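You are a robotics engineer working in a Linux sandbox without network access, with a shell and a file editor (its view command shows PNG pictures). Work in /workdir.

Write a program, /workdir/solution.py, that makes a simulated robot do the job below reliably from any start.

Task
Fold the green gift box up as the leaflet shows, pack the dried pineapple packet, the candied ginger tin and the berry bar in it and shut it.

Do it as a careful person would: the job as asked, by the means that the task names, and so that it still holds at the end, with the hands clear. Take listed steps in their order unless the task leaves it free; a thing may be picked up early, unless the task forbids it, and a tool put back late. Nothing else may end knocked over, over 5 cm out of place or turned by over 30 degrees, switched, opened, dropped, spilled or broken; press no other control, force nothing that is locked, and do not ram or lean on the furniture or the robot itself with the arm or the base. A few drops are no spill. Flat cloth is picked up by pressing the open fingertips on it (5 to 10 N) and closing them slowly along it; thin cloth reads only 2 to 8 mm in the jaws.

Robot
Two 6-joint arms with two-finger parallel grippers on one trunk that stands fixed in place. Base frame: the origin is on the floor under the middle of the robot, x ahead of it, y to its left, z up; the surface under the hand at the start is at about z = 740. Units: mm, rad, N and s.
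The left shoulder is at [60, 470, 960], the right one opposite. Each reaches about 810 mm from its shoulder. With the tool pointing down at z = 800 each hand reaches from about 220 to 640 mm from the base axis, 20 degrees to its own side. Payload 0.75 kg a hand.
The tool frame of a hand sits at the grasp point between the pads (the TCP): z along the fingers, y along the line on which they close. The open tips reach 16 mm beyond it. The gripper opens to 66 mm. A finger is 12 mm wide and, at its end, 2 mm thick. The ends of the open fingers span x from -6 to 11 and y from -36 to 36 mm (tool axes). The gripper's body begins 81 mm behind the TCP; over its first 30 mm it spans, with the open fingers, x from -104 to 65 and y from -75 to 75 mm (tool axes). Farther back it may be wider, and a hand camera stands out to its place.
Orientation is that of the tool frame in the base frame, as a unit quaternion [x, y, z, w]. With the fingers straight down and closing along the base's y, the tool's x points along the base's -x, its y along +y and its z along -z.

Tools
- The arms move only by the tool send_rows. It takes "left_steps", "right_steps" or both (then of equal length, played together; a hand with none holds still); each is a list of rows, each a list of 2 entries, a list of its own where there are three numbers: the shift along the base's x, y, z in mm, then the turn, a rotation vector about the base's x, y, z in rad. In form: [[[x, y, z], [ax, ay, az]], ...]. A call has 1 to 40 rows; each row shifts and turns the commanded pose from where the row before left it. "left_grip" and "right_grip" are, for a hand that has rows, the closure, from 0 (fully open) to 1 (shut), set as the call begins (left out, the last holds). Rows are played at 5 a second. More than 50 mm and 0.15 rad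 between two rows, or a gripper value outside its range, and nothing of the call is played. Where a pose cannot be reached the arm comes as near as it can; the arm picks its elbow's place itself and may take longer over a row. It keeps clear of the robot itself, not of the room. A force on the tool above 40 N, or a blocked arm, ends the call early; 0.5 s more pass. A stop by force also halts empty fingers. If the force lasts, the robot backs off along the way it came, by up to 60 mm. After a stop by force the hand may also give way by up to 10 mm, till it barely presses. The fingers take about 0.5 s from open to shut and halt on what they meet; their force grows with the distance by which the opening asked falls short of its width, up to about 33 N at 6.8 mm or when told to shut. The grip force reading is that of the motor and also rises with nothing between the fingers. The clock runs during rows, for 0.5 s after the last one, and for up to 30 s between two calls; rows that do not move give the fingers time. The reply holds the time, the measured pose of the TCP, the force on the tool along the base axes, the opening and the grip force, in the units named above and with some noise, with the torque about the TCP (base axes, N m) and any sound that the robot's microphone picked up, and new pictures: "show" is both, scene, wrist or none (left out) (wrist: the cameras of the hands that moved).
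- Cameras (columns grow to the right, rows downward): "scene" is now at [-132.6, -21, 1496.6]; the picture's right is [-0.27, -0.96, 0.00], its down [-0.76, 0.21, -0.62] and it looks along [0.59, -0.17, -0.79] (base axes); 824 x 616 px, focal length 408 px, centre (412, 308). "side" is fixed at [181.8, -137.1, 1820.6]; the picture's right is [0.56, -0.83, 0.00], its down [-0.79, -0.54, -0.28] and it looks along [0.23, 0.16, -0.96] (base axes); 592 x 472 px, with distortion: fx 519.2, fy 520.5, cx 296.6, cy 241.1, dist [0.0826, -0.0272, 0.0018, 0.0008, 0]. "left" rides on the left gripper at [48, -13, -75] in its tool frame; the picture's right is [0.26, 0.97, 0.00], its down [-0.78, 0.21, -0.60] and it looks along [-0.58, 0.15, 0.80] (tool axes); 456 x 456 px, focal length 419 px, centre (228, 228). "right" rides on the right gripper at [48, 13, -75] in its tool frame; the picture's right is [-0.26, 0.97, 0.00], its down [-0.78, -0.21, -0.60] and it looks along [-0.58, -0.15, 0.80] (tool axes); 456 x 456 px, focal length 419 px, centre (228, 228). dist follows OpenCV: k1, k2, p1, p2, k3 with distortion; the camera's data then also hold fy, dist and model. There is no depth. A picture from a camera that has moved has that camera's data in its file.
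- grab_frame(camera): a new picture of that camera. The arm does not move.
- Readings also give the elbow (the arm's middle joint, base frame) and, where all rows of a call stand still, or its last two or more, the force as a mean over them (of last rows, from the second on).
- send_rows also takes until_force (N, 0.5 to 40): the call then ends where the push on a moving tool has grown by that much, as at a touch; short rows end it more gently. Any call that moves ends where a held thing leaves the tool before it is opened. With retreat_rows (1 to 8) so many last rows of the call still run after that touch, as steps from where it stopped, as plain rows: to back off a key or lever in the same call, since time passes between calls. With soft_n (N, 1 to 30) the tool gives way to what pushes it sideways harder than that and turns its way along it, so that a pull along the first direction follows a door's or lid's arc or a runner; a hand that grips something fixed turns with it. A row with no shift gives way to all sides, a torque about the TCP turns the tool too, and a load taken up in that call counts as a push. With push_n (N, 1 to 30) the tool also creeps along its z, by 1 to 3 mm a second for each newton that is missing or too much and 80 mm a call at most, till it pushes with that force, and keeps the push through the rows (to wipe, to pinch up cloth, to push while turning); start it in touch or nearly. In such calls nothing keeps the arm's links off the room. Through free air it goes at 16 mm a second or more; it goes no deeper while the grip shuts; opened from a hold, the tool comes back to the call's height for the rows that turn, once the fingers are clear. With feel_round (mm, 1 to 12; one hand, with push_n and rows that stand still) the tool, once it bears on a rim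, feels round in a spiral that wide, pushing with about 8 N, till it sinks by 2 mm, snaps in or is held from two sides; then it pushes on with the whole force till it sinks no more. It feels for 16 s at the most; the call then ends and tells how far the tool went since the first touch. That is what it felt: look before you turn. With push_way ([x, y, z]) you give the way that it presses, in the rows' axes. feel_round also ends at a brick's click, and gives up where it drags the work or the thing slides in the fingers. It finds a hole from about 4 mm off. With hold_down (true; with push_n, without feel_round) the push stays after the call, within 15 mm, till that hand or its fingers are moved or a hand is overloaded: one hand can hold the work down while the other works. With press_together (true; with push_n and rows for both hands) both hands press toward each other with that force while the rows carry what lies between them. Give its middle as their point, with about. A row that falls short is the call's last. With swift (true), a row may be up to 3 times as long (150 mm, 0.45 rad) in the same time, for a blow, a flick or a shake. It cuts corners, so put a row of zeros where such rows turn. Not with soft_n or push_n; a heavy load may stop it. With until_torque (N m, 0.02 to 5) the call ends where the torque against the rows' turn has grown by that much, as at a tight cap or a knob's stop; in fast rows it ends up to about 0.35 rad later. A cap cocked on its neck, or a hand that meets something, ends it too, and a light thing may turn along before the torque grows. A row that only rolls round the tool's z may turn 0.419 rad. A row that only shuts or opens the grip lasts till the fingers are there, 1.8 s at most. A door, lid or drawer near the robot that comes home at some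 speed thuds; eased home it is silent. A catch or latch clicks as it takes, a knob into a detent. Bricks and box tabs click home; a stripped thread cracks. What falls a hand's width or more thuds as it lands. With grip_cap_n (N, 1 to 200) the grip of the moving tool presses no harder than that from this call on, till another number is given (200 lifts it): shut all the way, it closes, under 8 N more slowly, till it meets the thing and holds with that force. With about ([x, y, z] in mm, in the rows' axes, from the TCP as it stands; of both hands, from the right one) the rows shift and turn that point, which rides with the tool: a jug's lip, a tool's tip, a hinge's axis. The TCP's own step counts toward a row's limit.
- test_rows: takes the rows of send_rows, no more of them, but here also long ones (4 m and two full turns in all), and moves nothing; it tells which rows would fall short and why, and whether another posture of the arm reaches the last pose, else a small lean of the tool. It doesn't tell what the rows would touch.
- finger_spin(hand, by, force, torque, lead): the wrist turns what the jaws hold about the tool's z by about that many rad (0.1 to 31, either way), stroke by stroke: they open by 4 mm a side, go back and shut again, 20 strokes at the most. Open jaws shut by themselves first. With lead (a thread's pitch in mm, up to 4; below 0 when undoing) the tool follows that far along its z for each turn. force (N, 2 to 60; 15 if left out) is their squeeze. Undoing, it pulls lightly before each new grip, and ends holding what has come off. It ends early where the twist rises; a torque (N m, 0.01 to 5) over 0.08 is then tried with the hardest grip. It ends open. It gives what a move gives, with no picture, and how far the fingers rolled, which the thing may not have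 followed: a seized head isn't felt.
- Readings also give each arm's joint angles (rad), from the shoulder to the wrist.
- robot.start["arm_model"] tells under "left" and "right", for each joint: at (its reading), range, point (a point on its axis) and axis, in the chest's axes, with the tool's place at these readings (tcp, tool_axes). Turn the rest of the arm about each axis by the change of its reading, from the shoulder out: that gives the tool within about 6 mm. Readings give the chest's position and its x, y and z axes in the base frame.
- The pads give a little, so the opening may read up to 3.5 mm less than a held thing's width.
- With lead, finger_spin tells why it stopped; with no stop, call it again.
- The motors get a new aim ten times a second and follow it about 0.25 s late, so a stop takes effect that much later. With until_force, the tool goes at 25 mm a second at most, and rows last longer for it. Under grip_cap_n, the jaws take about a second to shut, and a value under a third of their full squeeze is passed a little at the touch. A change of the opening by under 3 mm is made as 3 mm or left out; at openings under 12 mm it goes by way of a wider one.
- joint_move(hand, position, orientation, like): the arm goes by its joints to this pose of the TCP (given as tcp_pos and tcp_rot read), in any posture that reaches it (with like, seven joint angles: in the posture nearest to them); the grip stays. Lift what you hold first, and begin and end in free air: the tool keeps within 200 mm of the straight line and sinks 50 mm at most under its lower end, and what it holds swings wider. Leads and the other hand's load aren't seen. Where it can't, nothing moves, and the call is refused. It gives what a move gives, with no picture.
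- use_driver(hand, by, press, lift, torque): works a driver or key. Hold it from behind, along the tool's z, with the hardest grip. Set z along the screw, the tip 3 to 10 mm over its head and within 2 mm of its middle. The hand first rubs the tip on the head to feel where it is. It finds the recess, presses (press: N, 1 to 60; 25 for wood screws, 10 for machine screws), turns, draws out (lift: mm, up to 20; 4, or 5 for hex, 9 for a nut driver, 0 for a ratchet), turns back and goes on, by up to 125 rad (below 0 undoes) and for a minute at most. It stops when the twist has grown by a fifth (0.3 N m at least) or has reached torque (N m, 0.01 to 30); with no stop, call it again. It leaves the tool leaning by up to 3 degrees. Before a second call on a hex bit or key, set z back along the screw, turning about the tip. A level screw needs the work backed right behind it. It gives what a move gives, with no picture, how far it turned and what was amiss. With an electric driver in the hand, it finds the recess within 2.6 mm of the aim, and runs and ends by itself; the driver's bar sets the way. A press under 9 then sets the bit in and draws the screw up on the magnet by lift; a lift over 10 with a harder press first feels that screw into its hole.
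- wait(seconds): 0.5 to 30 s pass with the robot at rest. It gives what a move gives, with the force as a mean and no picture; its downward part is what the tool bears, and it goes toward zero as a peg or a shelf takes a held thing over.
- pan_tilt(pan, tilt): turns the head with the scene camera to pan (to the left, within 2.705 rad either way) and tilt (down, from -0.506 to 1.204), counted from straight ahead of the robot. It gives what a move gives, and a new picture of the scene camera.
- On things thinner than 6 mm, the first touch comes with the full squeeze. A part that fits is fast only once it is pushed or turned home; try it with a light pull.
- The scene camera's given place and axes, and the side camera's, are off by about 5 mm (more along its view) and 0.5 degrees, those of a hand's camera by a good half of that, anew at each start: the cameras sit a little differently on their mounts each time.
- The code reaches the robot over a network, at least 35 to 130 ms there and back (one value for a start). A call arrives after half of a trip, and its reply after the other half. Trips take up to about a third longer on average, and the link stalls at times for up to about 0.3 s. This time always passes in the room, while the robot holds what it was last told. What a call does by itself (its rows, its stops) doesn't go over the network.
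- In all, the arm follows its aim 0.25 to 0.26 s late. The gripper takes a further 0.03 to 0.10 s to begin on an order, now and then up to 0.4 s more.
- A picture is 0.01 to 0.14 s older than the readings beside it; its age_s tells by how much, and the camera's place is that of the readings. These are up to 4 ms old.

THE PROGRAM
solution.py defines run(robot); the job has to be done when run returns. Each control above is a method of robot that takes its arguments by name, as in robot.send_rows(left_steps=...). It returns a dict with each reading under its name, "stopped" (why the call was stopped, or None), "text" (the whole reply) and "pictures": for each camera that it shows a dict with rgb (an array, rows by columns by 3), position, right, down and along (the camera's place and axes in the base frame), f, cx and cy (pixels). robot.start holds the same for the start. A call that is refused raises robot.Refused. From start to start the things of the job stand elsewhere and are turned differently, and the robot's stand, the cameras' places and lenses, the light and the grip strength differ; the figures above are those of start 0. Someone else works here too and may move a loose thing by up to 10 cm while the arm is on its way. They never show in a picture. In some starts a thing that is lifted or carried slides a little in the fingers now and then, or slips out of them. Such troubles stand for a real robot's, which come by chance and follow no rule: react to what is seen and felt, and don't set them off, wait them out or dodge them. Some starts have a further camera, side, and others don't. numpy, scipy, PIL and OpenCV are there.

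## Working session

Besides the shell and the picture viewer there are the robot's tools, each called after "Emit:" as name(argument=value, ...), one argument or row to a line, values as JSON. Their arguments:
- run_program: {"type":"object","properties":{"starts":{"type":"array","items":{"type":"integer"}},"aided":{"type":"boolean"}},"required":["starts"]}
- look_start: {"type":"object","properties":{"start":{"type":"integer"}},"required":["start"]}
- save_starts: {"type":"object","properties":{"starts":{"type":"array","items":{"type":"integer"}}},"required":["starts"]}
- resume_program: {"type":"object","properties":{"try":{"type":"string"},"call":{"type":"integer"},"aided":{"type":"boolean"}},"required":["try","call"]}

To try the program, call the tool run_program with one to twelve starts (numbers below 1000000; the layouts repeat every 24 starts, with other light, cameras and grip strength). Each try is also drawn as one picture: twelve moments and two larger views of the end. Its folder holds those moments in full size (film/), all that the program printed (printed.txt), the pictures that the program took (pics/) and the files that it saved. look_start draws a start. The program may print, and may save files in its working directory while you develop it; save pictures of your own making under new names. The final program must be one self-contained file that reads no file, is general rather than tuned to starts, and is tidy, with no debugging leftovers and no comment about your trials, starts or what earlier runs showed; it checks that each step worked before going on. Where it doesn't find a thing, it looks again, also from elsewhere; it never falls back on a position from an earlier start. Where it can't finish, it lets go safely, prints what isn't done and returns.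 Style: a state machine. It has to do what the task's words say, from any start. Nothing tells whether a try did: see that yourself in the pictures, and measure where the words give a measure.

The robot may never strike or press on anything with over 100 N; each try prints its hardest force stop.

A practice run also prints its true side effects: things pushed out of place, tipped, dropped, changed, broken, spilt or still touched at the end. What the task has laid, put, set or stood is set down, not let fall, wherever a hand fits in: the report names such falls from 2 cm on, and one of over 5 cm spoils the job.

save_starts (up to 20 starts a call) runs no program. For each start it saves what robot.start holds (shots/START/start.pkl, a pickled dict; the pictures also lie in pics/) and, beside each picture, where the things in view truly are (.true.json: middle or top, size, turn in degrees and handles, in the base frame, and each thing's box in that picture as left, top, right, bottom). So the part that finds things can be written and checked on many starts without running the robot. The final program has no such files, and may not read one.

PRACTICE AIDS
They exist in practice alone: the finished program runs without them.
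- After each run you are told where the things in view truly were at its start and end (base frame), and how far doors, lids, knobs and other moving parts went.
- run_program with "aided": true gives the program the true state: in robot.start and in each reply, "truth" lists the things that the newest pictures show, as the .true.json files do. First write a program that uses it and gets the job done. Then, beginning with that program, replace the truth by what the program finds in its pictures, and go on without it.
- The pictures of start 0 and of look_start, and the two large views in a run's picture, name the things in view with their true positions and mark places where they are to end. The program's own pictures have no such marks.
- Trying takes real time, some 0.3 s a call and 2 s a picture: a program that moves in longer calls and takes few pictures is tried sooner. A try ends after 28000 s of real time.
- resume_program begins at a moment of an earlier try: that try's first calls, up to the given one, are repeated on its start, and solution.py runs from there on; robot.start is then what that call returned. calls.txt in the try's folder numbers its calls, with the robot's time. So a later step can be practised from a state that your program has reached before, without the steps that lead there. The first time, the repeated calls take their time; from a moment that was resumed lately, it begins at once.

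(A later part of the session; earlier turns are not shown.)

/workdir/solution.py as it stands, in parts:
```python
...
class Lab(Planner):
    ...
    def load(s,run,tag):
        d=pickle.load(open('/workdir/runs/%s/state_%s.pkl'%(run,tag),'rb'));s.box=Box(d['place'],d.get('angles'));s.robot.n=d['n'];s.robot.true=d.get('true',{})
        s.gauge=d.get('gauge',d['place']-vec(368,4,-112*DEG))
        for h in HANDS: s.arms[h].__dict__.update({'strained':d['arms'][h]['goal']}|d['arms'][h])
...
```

```bash
cd /workdir; ls runs | tr '\n' ' '; ls runs/070_start12; for r in 034 035 044; do echo "=== $r"; f=$(ls runs/${r}_*/*.py | head -1); echo $f; awk '/^def exp/{p=1} p' $f; done
```

```text
003_start0 004_start0 005_start3 005_start7 006_start7 007_start12 008_start12 009_start12 010_start12 011_start12 012_start12 013_start12 014_start12 015_start12 016_start12 017_start12 018_start12 019_start12 020_start12 021_start12 022_start12 023_start12 024_start12 025_start12 026_start12 027_start12 028_start12 029_start12 030_start12 031_start12 032_start12 033_start12 034_start12 035_start12 036_start12 037_start12 038_start12 039_start12 040_start12 041_start12 042_start12 043_start12 044_start12 045_start12 046_start12 047_start12 048_start12 049_start12 050_start12 051_start12 052_start12 053_start12 054_start12 055_start12 056_start12 057_start12 058_start12 059_start12 060_start12 061_start12 062_start12 063_start12 064_start12 065_start12 066_start12 067_start12 068_start12 069_start12 070_start12 calls.txt
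film
film.png
out.txt
pics
printed.txt
s00_c.png
s01_c.png
s02_e.png
s03_e.png
shots.pkl
solution.py
=== 034
runs/034_start12/solution.py
def exp(s):
    s.load('031_start12','B');s.release(L);b=s.cheat()
    s.hold(L,b.point(-45,150),b.tool(-150,50,-90),14);s.st(L,'hold')
    s.scoop(R_,'right wing',119.2,160,b.tool(0,75,90),P=8)
    b=s.cheat();s.keep('wing');s.snap('wing')
=== 035
runs/035_start12/solution.py
def exp(s):
    s.load('034_start12','wing');b=s.box
    Rr=b.tool(0,60,90)
    s.reach(R_,b.point(119+12,160,6),Rr,0)
    s.sweep(R_,'right wing',76.5+33,160,Rr,[27,35,45,55,65,75,85,95,105],dwell=2)
    s.trace_tips(R_,[s.now(R_)[0]+b.way(35,0,20)]);b=s.cheat()
    s.release(L);s.hold(L,b.point(-20,-5),b.tool(-170,55,-90),14);s.st(L,'hold')
    f=s.pinch(R_,'right wing',110,132,(-1,0),14);s.keep('pinched')
    for part in ((10,20,30),(40,50,60),(70,80,90),(100,110,120),(130,140,150)):
        steps=[]
        for t in part:
            c=b.bent({'back':t*DEG,'lid':(min(t*.5,50)-t)*DEG});steps.append((*s.pinch_pose(c,'right wing',110,132,(-1,0),14,f),3*c.way(0,0,1,'back')))
        s.stroke(R_,steps);s.st(R_,t)
    s.snap('z')
=== 044
runs/044_start12/solution.py
def exp(s):
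    s.load('035_start12','pinched');b=s.box;f=1
    P=lambda c:s.pinch_pose(c,'right wing',110,132,(-1,0),14,f)
    s.release(L);s.hold(L,b.point(-20,-80),b.tool(-150,60,-90),10);s.st(L,'hold')
    s.stroke(R_,[(*P(s.tilted(b,t,lid=-t*.7)),1.5*UP) for t in range(4,57,4)]);s.note(s.robot.wait(seconds=3));s.st(R_,'up')
    s.release(L,12);tip,R=s.now(L);s.trace_tips(L,[tip+b.way(-20,-60,50)]);s.st(R_,'free')
    s.stroke(R_,[(*P(s.tilted(b,t,lid=-t*.7,back=(52-t)*.4)),ZERO) for t in range(52,-1,-4)]);s.st(R_,'down')
    b=s.cheat();s.hold(L,b.point(-20,-5),b.tool(-170,55,-90),14);s.st(L,'hold');s.keep('lifted')
    def z(part,F,lid):
        steps=[]
        for t in part:
            c=b.bent({'back':t*DEG,'lid':(lid(t)-t)*DEG});steps.append((*P(c),F*c.way(0,0,1,'back')))
        s.stroke(R_,steps);s.st(R_,t)
    z(range(25,166,10),3,lambda t:min(t*.2,15));s.note(s.robot.wait(seconds=25));s.st(R_,'dwell')
    z((140,125,110,100,95),0,lambda t:20)
    s.grip(R_,24);tip,R=s.now(R_);s.trace_tips(R_,[tip-R[:,2]*35]);b=s.cheat()
    s.release(L);s.hold(L,b.point(-45,18),b.tool(-160,54,-90),10);s.st(L,'hold');s.keep('back');t0=b.angles['front']/DEG
    if t0<15: return
    Rr=b.tool(-75,58,0)
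    s.reach(R_,b.point(45,-110,5),Rr,0)
    s.sweep(R_,'front',45,-88,Rr,np.r_[np.arange(t0-5,150,10),155],dwell=25,back=(140,120,100,85,70))
    s.trace_tips(R_,[s.now(R_)[0]+b.way(0,-15,30)]);b=s.cheat();s.note(s.robot.wait(seconds=20));s.st(R_);s.keep('front');s.snap('a')
```

```bash
cd /workdir; cat runs/034_start12/out.txt | cut -c1-200; for r in 045 046 047 048 061 ; do echo "=== $r"; f=$(ls runs/${r}_*/*.py | head -1); awk '/^def exp/{p=1} p' $f; done
```

```text
CHEAT [391.77 -93.79] -89 
hold l [-45.  150.    2.7] is [-46.8 151.2   1.5] F [ 8.  7. 16.] n 52 ~385,-103,741/-89/0
   above finger [121.3 159.8   3.1] F [-1.  4. -2.] ~385,-103,741/-89/0
   down finger [122.6 158.8  -0.7] F [-1.  4.  8.] ~385,-103,741/-89/0
   lift finger [ 51.8 149.2  46.5] F [ 2. -5.  1.] rW=27 ~386,-103,741/-89/0
     hold l [-45.  150.    2.7] is [-48.8 151.4   1.4] F [ 1. -1. 19.] n 61 rW=27 ~386,-103,741/-89/0
   off finger [ 92.8 161.2  63.9] F [-2.  6. -2.] rW=27 ~386,-103,741/-89/0
CHEAT [391.77 -92.79] -89 rW=27
KEEP wing call 64
=== 045
def exp(s):
    s.load('044_start12','back');b=s.box
    s.sweep(R_,'front',45,-101,b.tool(-90,62,0),100)
    b=s.cheat();s.release(L);s.travel(L,s.parked(L));s.keep('front');s.snap('a')
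    s.twist(R_,'right front ear',118,-90,(-.17,1))
    b=s.cheat();s.keep('e1')
    s.twist(R_,'right back ear',118,90,(-.17,-1))
    b=s.cheat();s.keep('e2');s.travel(R_,s.parked(R_));s.snap('b')
=== 046
def exp(s):
    s.load('044_start12','back');b=s.box
    s.sweep(R_,'front',45,-101,b.tool(-90,65,0),97)
    b=s.cheat();s.release(L);s.travel(L,s.parked(L));s.keep('front');s.snap('a')
    s.twist(R_,'right front ear',118,-90,(-.17,1))
    b=s.cheat();s.keep('e1')
    s.twist(R_,'right back ear',118,90,(-.17,-1))
    b=s.cheat();s.keep('e2');s.travel(R_,s.parked(R_));s.snap('b')
=== 047
def exp(s):
    s.load('044_start12','back');b=s.box
    s.release(L);s.hold(L,b.point(-30,22),b.tool(-178,62,-90),10)
    s.sweep(R_,'front',45,-101,b.tool(-90,65,0),97)
    b=s.cheat();s.release(L);s.travel(L,s.parked(L))
    s.shift(R_,vec(395,-45,-90*DEG));b=s.cheat()
    for h,g in ((R_,1),(L,-1)):
        o=OTHER[h];s.travel(h,s.parked(h));s.hold(o,b.point(-g*160,0),b.tool(-90-g*75,70,-90*g),10)
        s.twist(h,h+' back ear',118*g,90,(-.17*g,-1),down=1);b=s.cheat()
        s.twist(h,h+' front ear',118*g,-90,(-.17*g,1),down=1);b=s.cheat();s.release(o)
    for h in HANDS: s.travel(h,s.parked(h))
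    b=s.cheat();s.keep('ears');s.snap('b')
=== 048
def exp(s):
    s.load('044_start12','back');b=s.box
    s.release(L);s.hold(L,b.point(-30,22),b.tool(-178,62,-90),10)
    s.sweep(R_,'front',45,-101,b.tool(-90,65,0),97)
    b=s.cheat();s.release(L);s.travel(L,s.parked(L))
    s.shift(R_,vec(378,-40,-90*DEG));b=s.cheat()
    for h,g in ((R_,1),(L,-1)):
        o=OTHER[h];s.travel(h,s.parked(h));s.hold(o,b.point(-g*160,0),b.tool(-90-g*75,70,-90*g),10)
        s.twist(h,h+' back ear',118*g,90,(-.17*g,-1),down=1);b=s.cheat()
        s.twist(h,h+' front ear',118*g,-90,(-.17*g,1),down=1);b=s.cheat();s.release(o)
    for h in HANDS: s.travel(h,s.parked(h))
    b=s.cheat();s.keep('ears');s.snap('b')
=== 061
def exp(s):
    s.load('048_start12','ears');b=s.box;s.shift(R_,vec(378,-15,-90*DEG));s.cheat()
    s.side(R_,True);s.cheat();s.keep('right');s.side(L,False)
    for h in HANDS: s.travel(h,s.parked(h))
    s.cheat();s.snap('a');s.keep('tray')
```

```bash
cd /workdir; awk '/def scoop/{p=1} /def sweep/{p=0} p' runs/034_start12/solution.py; for r in 063 069 070; do echo "=== $r"; f=$(ls runs/${r}_*/*.py | head -1); awk '/^def exp/{p=1} p' $f; done; cat runs/061_start12/out.txt | cut -c1-220; python3 - <<'E'
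import json
print(json.dumps(json.load(open('/workdir/shots/12/pics/000_scene.true.json')))[:3500])
E
```

```text
    def scoop(s,name,panel,x,y,R,P=10,upto=90,gap=30,before=3):
        a=s.arms[name];b=s.box;out=PANELS[panel][2];inward=-b.way(*out,0,panel)
        side=R[:,1]*np.sign(R[:,1]@inward)*gap/2;edge=b.point(x,y,0,panel)
        tip=np.r_[(edge-inward*before+side)[:2],TABLE+s.lowest(R,gap)]
        def say(t): trace('  ',t,'finger',s.B(a.tip()-side),'F',np.round(rz(-b.place[2])@a.force),truth_text(s.reply))
        s.reach(name,tip+UP*22,R,gap);s.trace_tips(name,[tip+UP*3]);s.settle(name);say('above')
        s.stroke(name,[(tip,R,-UP*f) for f in (0,2,4)],rest=1);say('down')
        tip[2]=a.tip()[2];tip=tip+inward*before
        steps=[(tip,R,-(4+3*t)*UP+inward*P*t) for t in np.linspace(0,1,5)]+[(tip,R,-f*UP+inward*P) for f in (5,3,1.5)]
        off=tip-edge
        for t in [0,3,7,12,18]+list(range(26,upto+1,8)):
            c=b.bent({panel:t*DEG});steps.append((c.point(x,y,0,panel)+off,R,inward*np.interp(t,(12,30,60),(P,5,2))+min(t/10,1)*2.5*c.way(0,0,1,panel)))
        s.stroke(name,steps);say('lift');s.st(OTHER[name],'     hold')
        s.stroke(name,[(steps[-1][0]+UP*5,R,ZERO),(steps[-1][0]+UP*20-inward*15,R,ZERO)]);say('off')
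=== 063
def exp(s):
    s.load('061_start12','tray');b=s.cheat()
    s.carry(L,vec(370,-10,-90*DEG));s.travel(L,s.parked(L));b=s.cheat();s.keep('tray')
    s.hold_wall(L)
    h=R_;f=1
    tip,R=s.wing_pose(h,b.angles['lid']/DEG,b.angles['right wing']/DEG,0,f)
    s.reach(h,tip-R[:,2]*28,R,24);s.trace_tips(h,[tip],step=8);s.settle(h);s.grip(h,0);s.st(h,'pinch %.1f'%s.arms[h].gap)
    s.wing_path(h,f,[(b.angles['lid']/DEG,b.angles['right wing']/DEG,0),(-84,90,0)])
    s.wing_path(h,f,[(-84,90,0),(-45,90,25)],6);s.snap('b')
    s.wing_path(h,f,[(-45,90,25),(0,90,70)],8)
    s.wing_path(h,f,[(0,90,70),(15,90,80),(0,90,90)]);s.snap('c')
    s.wing_path(h,f,[(0,90,90),(0,152,90)],9);s.note(s.robot.wait(seconds=4));s.snap('d')
    s.wing_path(h,f,[(0,152,90),(0,92,90)],7);s.unpinch(h,45);s.st(h,'off');s.cheat();s.snap('e');s.keep('rw')
=== 069
def exp(s):
    s.load('063_start12','tray');b=s.cheat();s.carry(L,vec(368,38,-90*DEG));s.travel(L,s.parked(L));s.cheat()
    s.hold_wall(L,45,8,1);s.raise_lid(14);s.cheat();s.keep('lidup')
    s.handle(R_,'right wing',s.wing_grasps(R_,(60,70,80,90),d=31,y=170),[{'lid':0},{'right wing':158},'dwell',{'right wing':92}]);s.cheat();s.keep('rw')
    s.unpinch(L,45,24);s.travel(L,s.parked(L));s.travel(R_,s.parked(R_));s.cheat();s.hold_wall(R_,45,8,1)
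    s.handle(L,'left wing',s.wing_grasps(L,(60,70,80,90),d=31,y=170),[{'lid':0},{'left wing':158},'dwell',{'left wing':92}]);s.cheat();s.keep('lw')
    s.handle(L,'tuck',[(-42,245,(a,-1),18,f) for a in (0,.15,.3,.5) for f in (1,-1)],[{'lid':-10,'tuck':30},{'lid':-72,'tuck':125},'dwell',{'lid':-45,'tuck':85},{'lid':-15,'tuck':70}]);s.cheat();s.snap('a');s.keep('tuck')
    s.unpinch(R_,45,24);s.cheat();s.travel(L,s.parked(L));s.hold_roof(R_);s.close(L);s.cheat();s.snap('d');s.release(R_);s.travel(R_,s.parked(R_));s.press_lid(L)
    for h in HANDS: s.travel(h,s.parked(h))
    s.cheat();s.snap('e')
=== 070
def exp(s):
    s.load('069_start12','tuck')
    s.unpinch(R_,45,24);s.cheat();s.travel(L,s.parked(L));s.hold_roof(R_);s.close(L);s.cheat();s.release(R_)
    for h in HANDS: s.travel(h,s.parked(h))
    s.note(s.robot.wait(seconds=20));s.cheat();s.snap('e')
  pinch front flip -1 gap 1.6 B=81 F=88 Lid=-84 lBE=90 lFE=89 rBE=90 rFE=89 ~375,-50,741/-90/0
CHEAT [376.77 -13.79] -90 F=88 B=79 Lid=-84 lFE=89 lBE=90 rFE=89 rBE=90 rW=64
  pinch front flip -1 gap 1.2 B=79 F=87 Lid=-84 lBE=90 lFE=89 rW=64 ~370,-25,741/-90/0
  rolled r [ 80.  -51.9  55.2] is [ 80.6 -54.   55.2] F [-2.  1. -1.] n 213 B=79 F=87 Lid=-84 lBE=90 lFE=89 rO=49 rW=64 ~368,-53,806/-88/49
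  down r [ 40.2 -49.   31.8] is [ 41.9 -50.6  31.8] F [ 4. -2.  7.] n 215 B=78 F=92 Lid=-84 lBE=90 lFE=89 rO=24 rW=63 ~370,-26,741/-90/0
CHEAT [375.77 -15.79] -90 F=88 B=78 Lid=-84 lFE=89 lBE=90 rFE=89 rBE=89 rW=63 rO=24
  pinch left back ear flip -1 gap 0.8 B=79 F=88 Lid=-84 lBE=90 lFE=89 rBE=89 rFE=89 ~370,-26,741/-90/0
  back wall l [-83.   28.2  34.2] is [-83.6  30.5  33.9] F [6. 5. 1.] n 229 B=81 F=88 Lid=-84 lBE=90 lFE=89 rBE=89 rFE=89 ~370,-26,741/-90/0
  up r [99.7  0.5 71. ] is [99.2 -0.9 70.9] F [ 1. -3.  0.] n 231 B=81 lBE=91 lFE=89 rBE=89 rFE=89 rI=6 rO=87 rT=6 ~372,-22,741/-90/0
  over r [75.   0.5 49.2] is [77. -2. 46.] F [ 1. -2.  2.] n 232 B=81 lBE=91 lFE=89 rBE=90 rFE=90 rI=11 rO=87 rT=80 ~371,-22,741/-91/0
  down r [71.9  0.7 26.9] is [74.8 -2.6 22.6] F [ 2. -2.  2.] n 233 B=81 F=88 lBE=91 lFE=89 rBE=90 rFE=90 rI=71 rO=89 rT=77 ~370,-23,741/-90/0
KEEP rightover call 233
  gap 25.6 r [74.   0.3 23.9] is [75.6 -2.2 21.8] F [ 1. -1.  2.] n 234 B=81 F=88 lBE=90 lFE=89 rBE=89 rFE=90 rI=75 rO=88 rT=77 ~370,-25,741/-89/0
  gap 16.6 r [77.5  0.2 23.3] is [78.7 -2.  20.5] F [ 1. -1.  1.] n 235 B=81 F=88 lBE=90 lFE=89 rBE=89 rFE=89 rI=87 rO=89 rT=77 ~371,-25,741/-89/0
  gap 12.0 r [80.5  0.1 23.5] is [81.4 -2.2 20.4] F [-4.  3. -2.] n 236 B=82 F=88 lBE=89 lFE=89 rBE=89 rFE=89 rI=94 rO=89 rT=77 ~371,-26,741/-89/0
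   TEXT 237 stopped in row 3 (right hand): the held thing left the tool; the commanded pose is now the measured one
   TEXT 238 stopped in row 1 (right hand): the held thing left the tool; the commanded pose is now the measured one
  gap 6.4 r [82.5  0.1 23.6] is [81.7  1.5 27.5] F [-1.  0. -3.] n 239 B=88 F=88 lBE=90 lFE=89 rBE=90 rFE=90 rI=108 rO=90 rT=73 ~373,-24,747/-89/6
  back wall l [-83.   22.7  29.8] is [-85.9  27.2  29.9] F [1. 3. 5.] n 240 B=92 F=87 lBE=90 lFE=89 lO=2 rBE=90 rFE=90 rI=108 rO=90 rT=72 ~374,-25,745/-88/2
grip 6.6 11.7 r [82.5  0.1 23.6] is [82.1  3.5 28.4] F [-1.  1.  0.] n 241 B=92 F=87 lBE=89 lFE=89 lO=2 rBE=90 rFE=90 rI=108 rO=90 rT=72 ~375,-26,745/-88/2
slide 6.2 r [83.   0.1 12.6] is [85.1 -3.6 15.3] F [ 1. -1. 16.] n 242 B=91 F=87 lBE=89 lFE=89 rBE=90 rFE=89 rI=94 rO=90 rT=87 ~369,-28,741/-89/0
open r [83.   0.1 12.6] is [84.9 -3.7 15.4] F [ 1.  0. -0.] n 243 B=91 F=87 lBE=89 lFE=89 rBE=89 rFE=89 rI=95 rO=90 rT=84 ~369,-28,741/-89/0
CHEAT [374.77 -17.79] -89 F=87 B=91 Lid=-84 lFE=89 lBE=89 rFE=89 rBE=89 rW=63 rO=90 rT=84 rI=95
   TEXT 255 heard: click
press r [82.   0.  52.3] is [84.4 -1.3 50.9] F [-2.  4. 16.] n 255 B=91 F=88 Lid=-84 lBE=89 lFE=89 rI=87 rT=92 rW=63 ~369,-28,743/-89/2
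CHEAT [374.77 -17.79] -89 F=88 B=91 Lid=-84 lFE=89 lBE=89 rFE=89 rBE=89 rW=63 rO=90 rT=92 rI=87
KEEP right call 258
  pinch front flip 1 gap 1.2 B=91 F=88 Lid=-84 lBE=89 lFE=89 rI=87 rT=92 ~369,-28,741/-89/0
  rolled l [-80.1 -51.6  55.2] is [-82.7 -53.3  55. ] F [3. 2. 1.] n 268 B=91 F=88 Lid=-84 lBE=89 lFE=89 lO=50 rI=87 rT=92 ~367,5,806/-89/49
  down l [-40.2 -49.   31.8] is [-41.6 -50.   31.8] F [-6. -3.  6.] n 270 B=91 F=92 Lid=-84 lBE=89 lFE=89 lO=25 rI=87 rT=92 ~370,-27,741/-88/0
CHEAT [375.77 -16.79] -88 F=92 B=91 Lid=-84 lFE=89 lBE=89 lO=25 rFE=89 rBE=89 rW=63 rO=90 rT=92 rI=87
  holds 5.6 r [82.6 -0.  30.8] is [83.1  0.5 30.8] F [ 0.  1. 10.] n 281 B=91 F=92 Lid=-84 lBE=89 lFE=89 lO=24 rI=88 rT=93 rW=63 ~370,-27,741/-88/0
  up l [-99.7   0.5  71. ] is [-102.4   -2.1   71.7] F [-3. -3.  2.] n 283 B=91 F=92 Lid=-84 lBE=89 lFE=89 lI=6 lO=87 lT=6 rI=88 rT=93 rW=63 ~371,-27,741/-89/0
  over l [-75.    0.5  49.2] is [-79.7  -2.6  45.1] F [-3. -2.  3.] n 284 B=91 F=91 Lid=-84 lBE=90 lFE=89 lI=11 lO=86 lT=84 rI=88 rT=93 rW=63 ~371,-27,741/-89/0
  down l [-71.9   0.7  26.9] is [-75.6  -2.9  23.1] F [-3. -0.  2.] n 285 B=91 F=91 Lid=-84 lBE=90 lFE=89 lI=41 lO=89 lT=101 rI=88 rT=93 rW=63 ~371,-27,741/-89/0
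KEEP leftover call 285
  gap 25.6 l [-74.   -0.   22.7] is [-77.8  -2.2  19.1] F [-1. -1.  2.] n 289 B=91 F=91 Lid=-84 lBE=90 lFE=90 lI=51 lO=90 lT=101 rI=88 rT=92 ~371,-25,741/-89/0
  gap 18.4 l [-77.5  -0.3  21.6] is [-81.   -3.2  18.8] F [-3. -1.  3.] n 290 B=91 F=91 Lid=-84 lBE=90 lFE=90 lI=61 lO=90 lT=101 rI=88 rT=92 ~371,-25,741/-88/0
   TEXT 291 stopped in row 3 (left hand): the held thing left the tool; the commanded pose is now the measured one
  gap 11.6 l [-80.5  -0.2  21.3] is [-81.4  -1.3  22.3] F [ 1. -1. -1.] n 292 B=91 F=91 Lid=-84 lBE=90 lFE=89 lI=96 lO=89 lT=77 rI=88 rT=92 ~375,-27,743/-87/1
  gap 8.8 l [-82.5  -0.1  22.1] is [-81.4   0.1  29.5] F [ 4.  1. -1.] n 293 B=91 F=91 Lid=-84 lBE=90 lFE=90 lI=97 lO=90 lT=82 rI=88 rT=92 ~377,-29,741/-87/0
  gap 8.8 l [-82.5  -0.   22.8] is [-82.2   0.2  30.8] F [ 4.  1. -2.] n 294 B=91 F=91 Lid=-84 lBE=89 lFE=90 lI=97 lO=90 lT=82 rI=88 rT=92 ~377,-29,741/-87/0
grip 6.0 13.5 l [-82.5  -0.   22.8] is [-82.3   0.4  31.3] F [3. 2. 0.] n 295 B=90 F=91 Lid=-84 lBE=90 lFE=90 lI=97 lO=90 lT=84 rI=88 rT=92 ~376,-28,742/-87/0
   TEXT 296 heard: click
slide 6.0 l [-83.   -0.   12.8] is [-82.7   0.2  27.5] F [-2. -0. 21.] n 296 B=90 F=91 Lid=-84 lBE=90 lFE=90 lI=84 lO=90 lT=96 rI=88 rT=92 ~376,-28,742/-87/1
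open l [-83.   -0.   12.8] is [-91.3  -8.9   5.8] F [1. 1. 1.] n 297 B=90 F=91 Lid=-84 lBE=89 lFE=90 lI=84 lO=90 lT=95 rI=88 rT=92 ~376,-27,741/-87/0
CHEAT [379.77 -12.79] -87 F=91 B=90 Lid=-84 lFE=89 lBE=89 lO=90 lT=95 lI=84 rFE=89 rBE=89 rW=63 rO=90 rT=92 rI=88
press l [-82.    0.   52.3] is [-84.7  -3.2  51.2] F [ 2.  3. 20.] n 307 B=90 F=91 Lid=-84 lO=90 lT=95 rI=88 rO=90 rT=92 rW=63 ~374,-23,742/-87/1
CHEAT [379.77 -12.79] -87 F=91 B=90 Lid=-84 lFE=89 lBE=89 lO=90 lT=95 lI=84 rFE=89 rBE=89 rW=63 rO=90 rT=92 rI=88
KEEP tray call 314
{"time_s": 0.0, "things": [{"name": "green gift box", "centre": [368.0, 4.0, 741.0], "size": [171.0, 102.0, 2.0], "yaw": -112.0, "tilt": 0, "foot_top_z": [740.0, 742.0], "box": [470, 293, 542, 355]}, {"name": "dried pineapple packet", "centre": [271.0, 241.0, 753.0], "size": [36.0, 74.0, 26.0], "yaw": 171.0, "tilt": 0, "foot_top_z": [740.0, 766.0], "box": [399, 297, 428, 324]}, {"name": "green gift box inside", "top": [371.0, 3.0, 742.0], "size": [132.0, 76.0], "yaw": -112.0}, {"name": "candied ginger tin", "centre": [461.0, 250.0, 753.0], "size": [44.0, 44.0, 26.0], "yaw": 5.0, "tilt": 0, "foot_top_z": [740.0, 766.0], "box": [433, 255, 448, 271]}, {"name": "berry bar", "centre": [565.0, 259.0, 750.0], "size": [30.0, 76.0, 20.0], "yaw": 122.0, "tilt": 0, "foot_top_z": [740.0, 760.0], "box": [445, 231, 458, 252]}, {"name": "lamp post", "centre": [531.0, 348.0, 835.0], "size": [14.0, 14.0, 170.0], "yaw": -90.0, "tilt": 0, "foot_top_z": [750.0, 920.0], "box": [420, 193, 427, 234]}, {"name": "lamp post", "centre": [531.0, 402.0, 835.0], "size": [14.0, 14.0, 170.0], "yaw": -90.0, "tilt": 0, "foot_top_z": [750.0, 920.0], "box": [405, 187, 410, 228]}, {"name": "green gift box right outer wall", "centre": [326.0, -99.0, 741.0], "moves": "turns",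 "axis": [-0.93, 0.37, 0.0], "pivot": [336.0, -76.0, 741.0], "now": -0.0, "shut_open": [90.0, 0.0], "box": [518, 333, 558, 369]}, {"name": "kale marker", "centre": [415.0, 375.0, 775.0], "size": [24.0, 3.0, 46.0], "yaw": -90.0, "tilt": 0, "foot_top_z": [752.0, 798.0], "box": [393, 247, 401, 258]}, {"name": "basil marker", "centre": [465.0, 375.0, 775.0], "size": [24.0, 3.0, 46.0], "yaw": -90.0, "tilt": 0, "foot_top_z": [752.0, 798.0], "box": [401, 236, 408, 247]}, {"name": "green gift box right wall top", "centre": [316.0, -124.0, 741.0], "moves": "turns", "axis": [-0.93, 0.37, 0.0], "pivot": [317.0, -122.0, 741.0], "now": -0.0, "shut_open": [90.0, 0.0], "box": [534, 346, 559, 370]}, {"name": "green gift box back wall", "centre": [438.0, -24.0, 741.0], "moves": "turns", "axis": [-0.37, -0.93, 0.0], "pivot": [415.0, -15.0, 741.0], "now": -0.0, "shut_open": [90.0, 0.0], "box": [496, 284, 553, 332]}, {"name": "green gift box right back ear", "centre": [398.0, -121.0, 741.0], "handles": [[388.0, -136.0, 741.0]], "moves": "turns", "axis": [-0.93, 0.37, 0.0], "pivot": [408.0, -102.0, 741.0], "now": 0.0, "shut_open": [90.0, 0.0], "box": [542, 322, 563, 343]}, {"name": "green gift box front wall", "centre": [297.0, 32.0, 741.0], "moves": "turns", "axis": [0.37, 0.93, 0.0], "pivot": [320.0, 23.0, 741.0], "now": 0.0, "shut_open": [90.0, 0.0], "box": [458, 312, 517, 366]}, {"name": "green gift box right front ear", "centre": [259.0, -66.0, 741.0], "handles": [[257.0, -84.0, 741.0]], "moves": "turns", "axis": [-0.93, 0.37, 0.0], "pivot": [266.0, -45.0, 741.0], "now": -0.0, "shut_open": [90.0, 0.0], "box": [505, 355, 530, 375]}, {"name": "chard marker", "centre": [365.0, 375.0, 775.0], "size": [24.0, 3.0, 46.0], "yaw": -90.0, "tilt": 0, "foot_top_z": [752.0, 798.0], "box": [384, 258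, 392, 269]}]}
```

```bash
cd /workdir; python3 lay.py; cat lay.py mp.py; ls shots/12 shots/12/pics
```

```text
import json,glob,numpy as np,cv2
exec(open('src/10_geom.py').read()+open('src/20_arm.py').read()+open('src/30_flat.py').read())
tiles=[]
for k in range(24):
    T={}
    for f in glob.glob(f'shots/{k}/pics/*.true.json'):
        for t in json.load(open(f))['things']:
            if 'centre' in t and 'size' in t: T[(t['name'],tuple(t['centre']))]=t
    im=np.full((230,400,3),255,np.uint8);P=lambda p:np.int32(np.round(np.c_[160-np.array(p)[:,1]/3.2,250-np.array(p)[:,0]/3.2]*16))
    for g in range(-700,800,100):
        cv2.polylines(im,[P([(0,g),(900,g)])],0,(225,225,225) if g else (150,150,150),1,8,4);cv2.polylines(im,[P([(g,-900),(g,900)])],0,(225,225,225) if g!=400 else (150,150,150),1,8,4)
    for (n,c),t in T.items():
        pl=np.r_[c[:2],t['yaw']*DEG];a,b=t['size'][:2]
        sh=OUTLINE if n=='green gift box' else np.array([(1,1),(-1,1),(-1,-1),(1,-1)])*(a/2,b/2)
        col=(0,140,0) if n=='green gift box' else (0,0,255) if n.split()[0] in('dried','candied','berry') else (255,0,0) if t['foot_top_z'][1]>790 else (90,90,90)
        cv2.polylines(im,[P(to_table(sh,pl))],1,col,1,cv2.LINE_AA,4)
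    cv2.putText(im,str(k),(3,225),0,.6,(0,0,0),2);cv2.rectangle(im,(0,0),(399,229),(0,0,0));tiles.append(im)
cv2.imwrite('v/b.png',np.vstack([np.hstack(tiles[i:i+4]) for i in range(0,24,4)]))
import sys,cv2,numpy as np
# mp.py out cols scale rot files...
out=sys.argv[1];cols=int(sys.argv[2]);sc=float(sys.argv[3]);rot=int(sys.argv[4])
ims=[]
for f in sys.argv[5:]:
    im=cv2.imread(f)
    if rot: im=im[::-1,::-1].copy()
    im=cv2.resize(im,None,fx=sc,fy=sc,interpolation=cv2.INTER_CUBIC if sc>1 else cv2.INTER_AREA)
    cv2.putText(im,f.split('/')[-1][:-4],(5,18),0,0.6,(0,255,255),2)
    ims.append(im)
H=max(i.shape[0] for i in ims);W=max(i.shape[1] for i in ims)
ims=[cv2.copyMakeBorder(i,0,H-i.shape[0],0,W-i.shape[1],0) for i in ims]
while len(ims)%cols: ims.append(np.zeros_like(ims[0]))
cv2.imwrite(out,np.vstack([np.hstack(ims[i:i+cols]) for i in range(0,len(ims),cols)]))
shots/12:
pics
start.pkl

shots/12/pics:
000_left.json
000_left.png
000_left.true.json
000_right.json
000_right.png
000_right.true.json
000_scene.json
000_scene.png
000_scene.true.json
000_side.json
000_side.png
000_side.true.json
```

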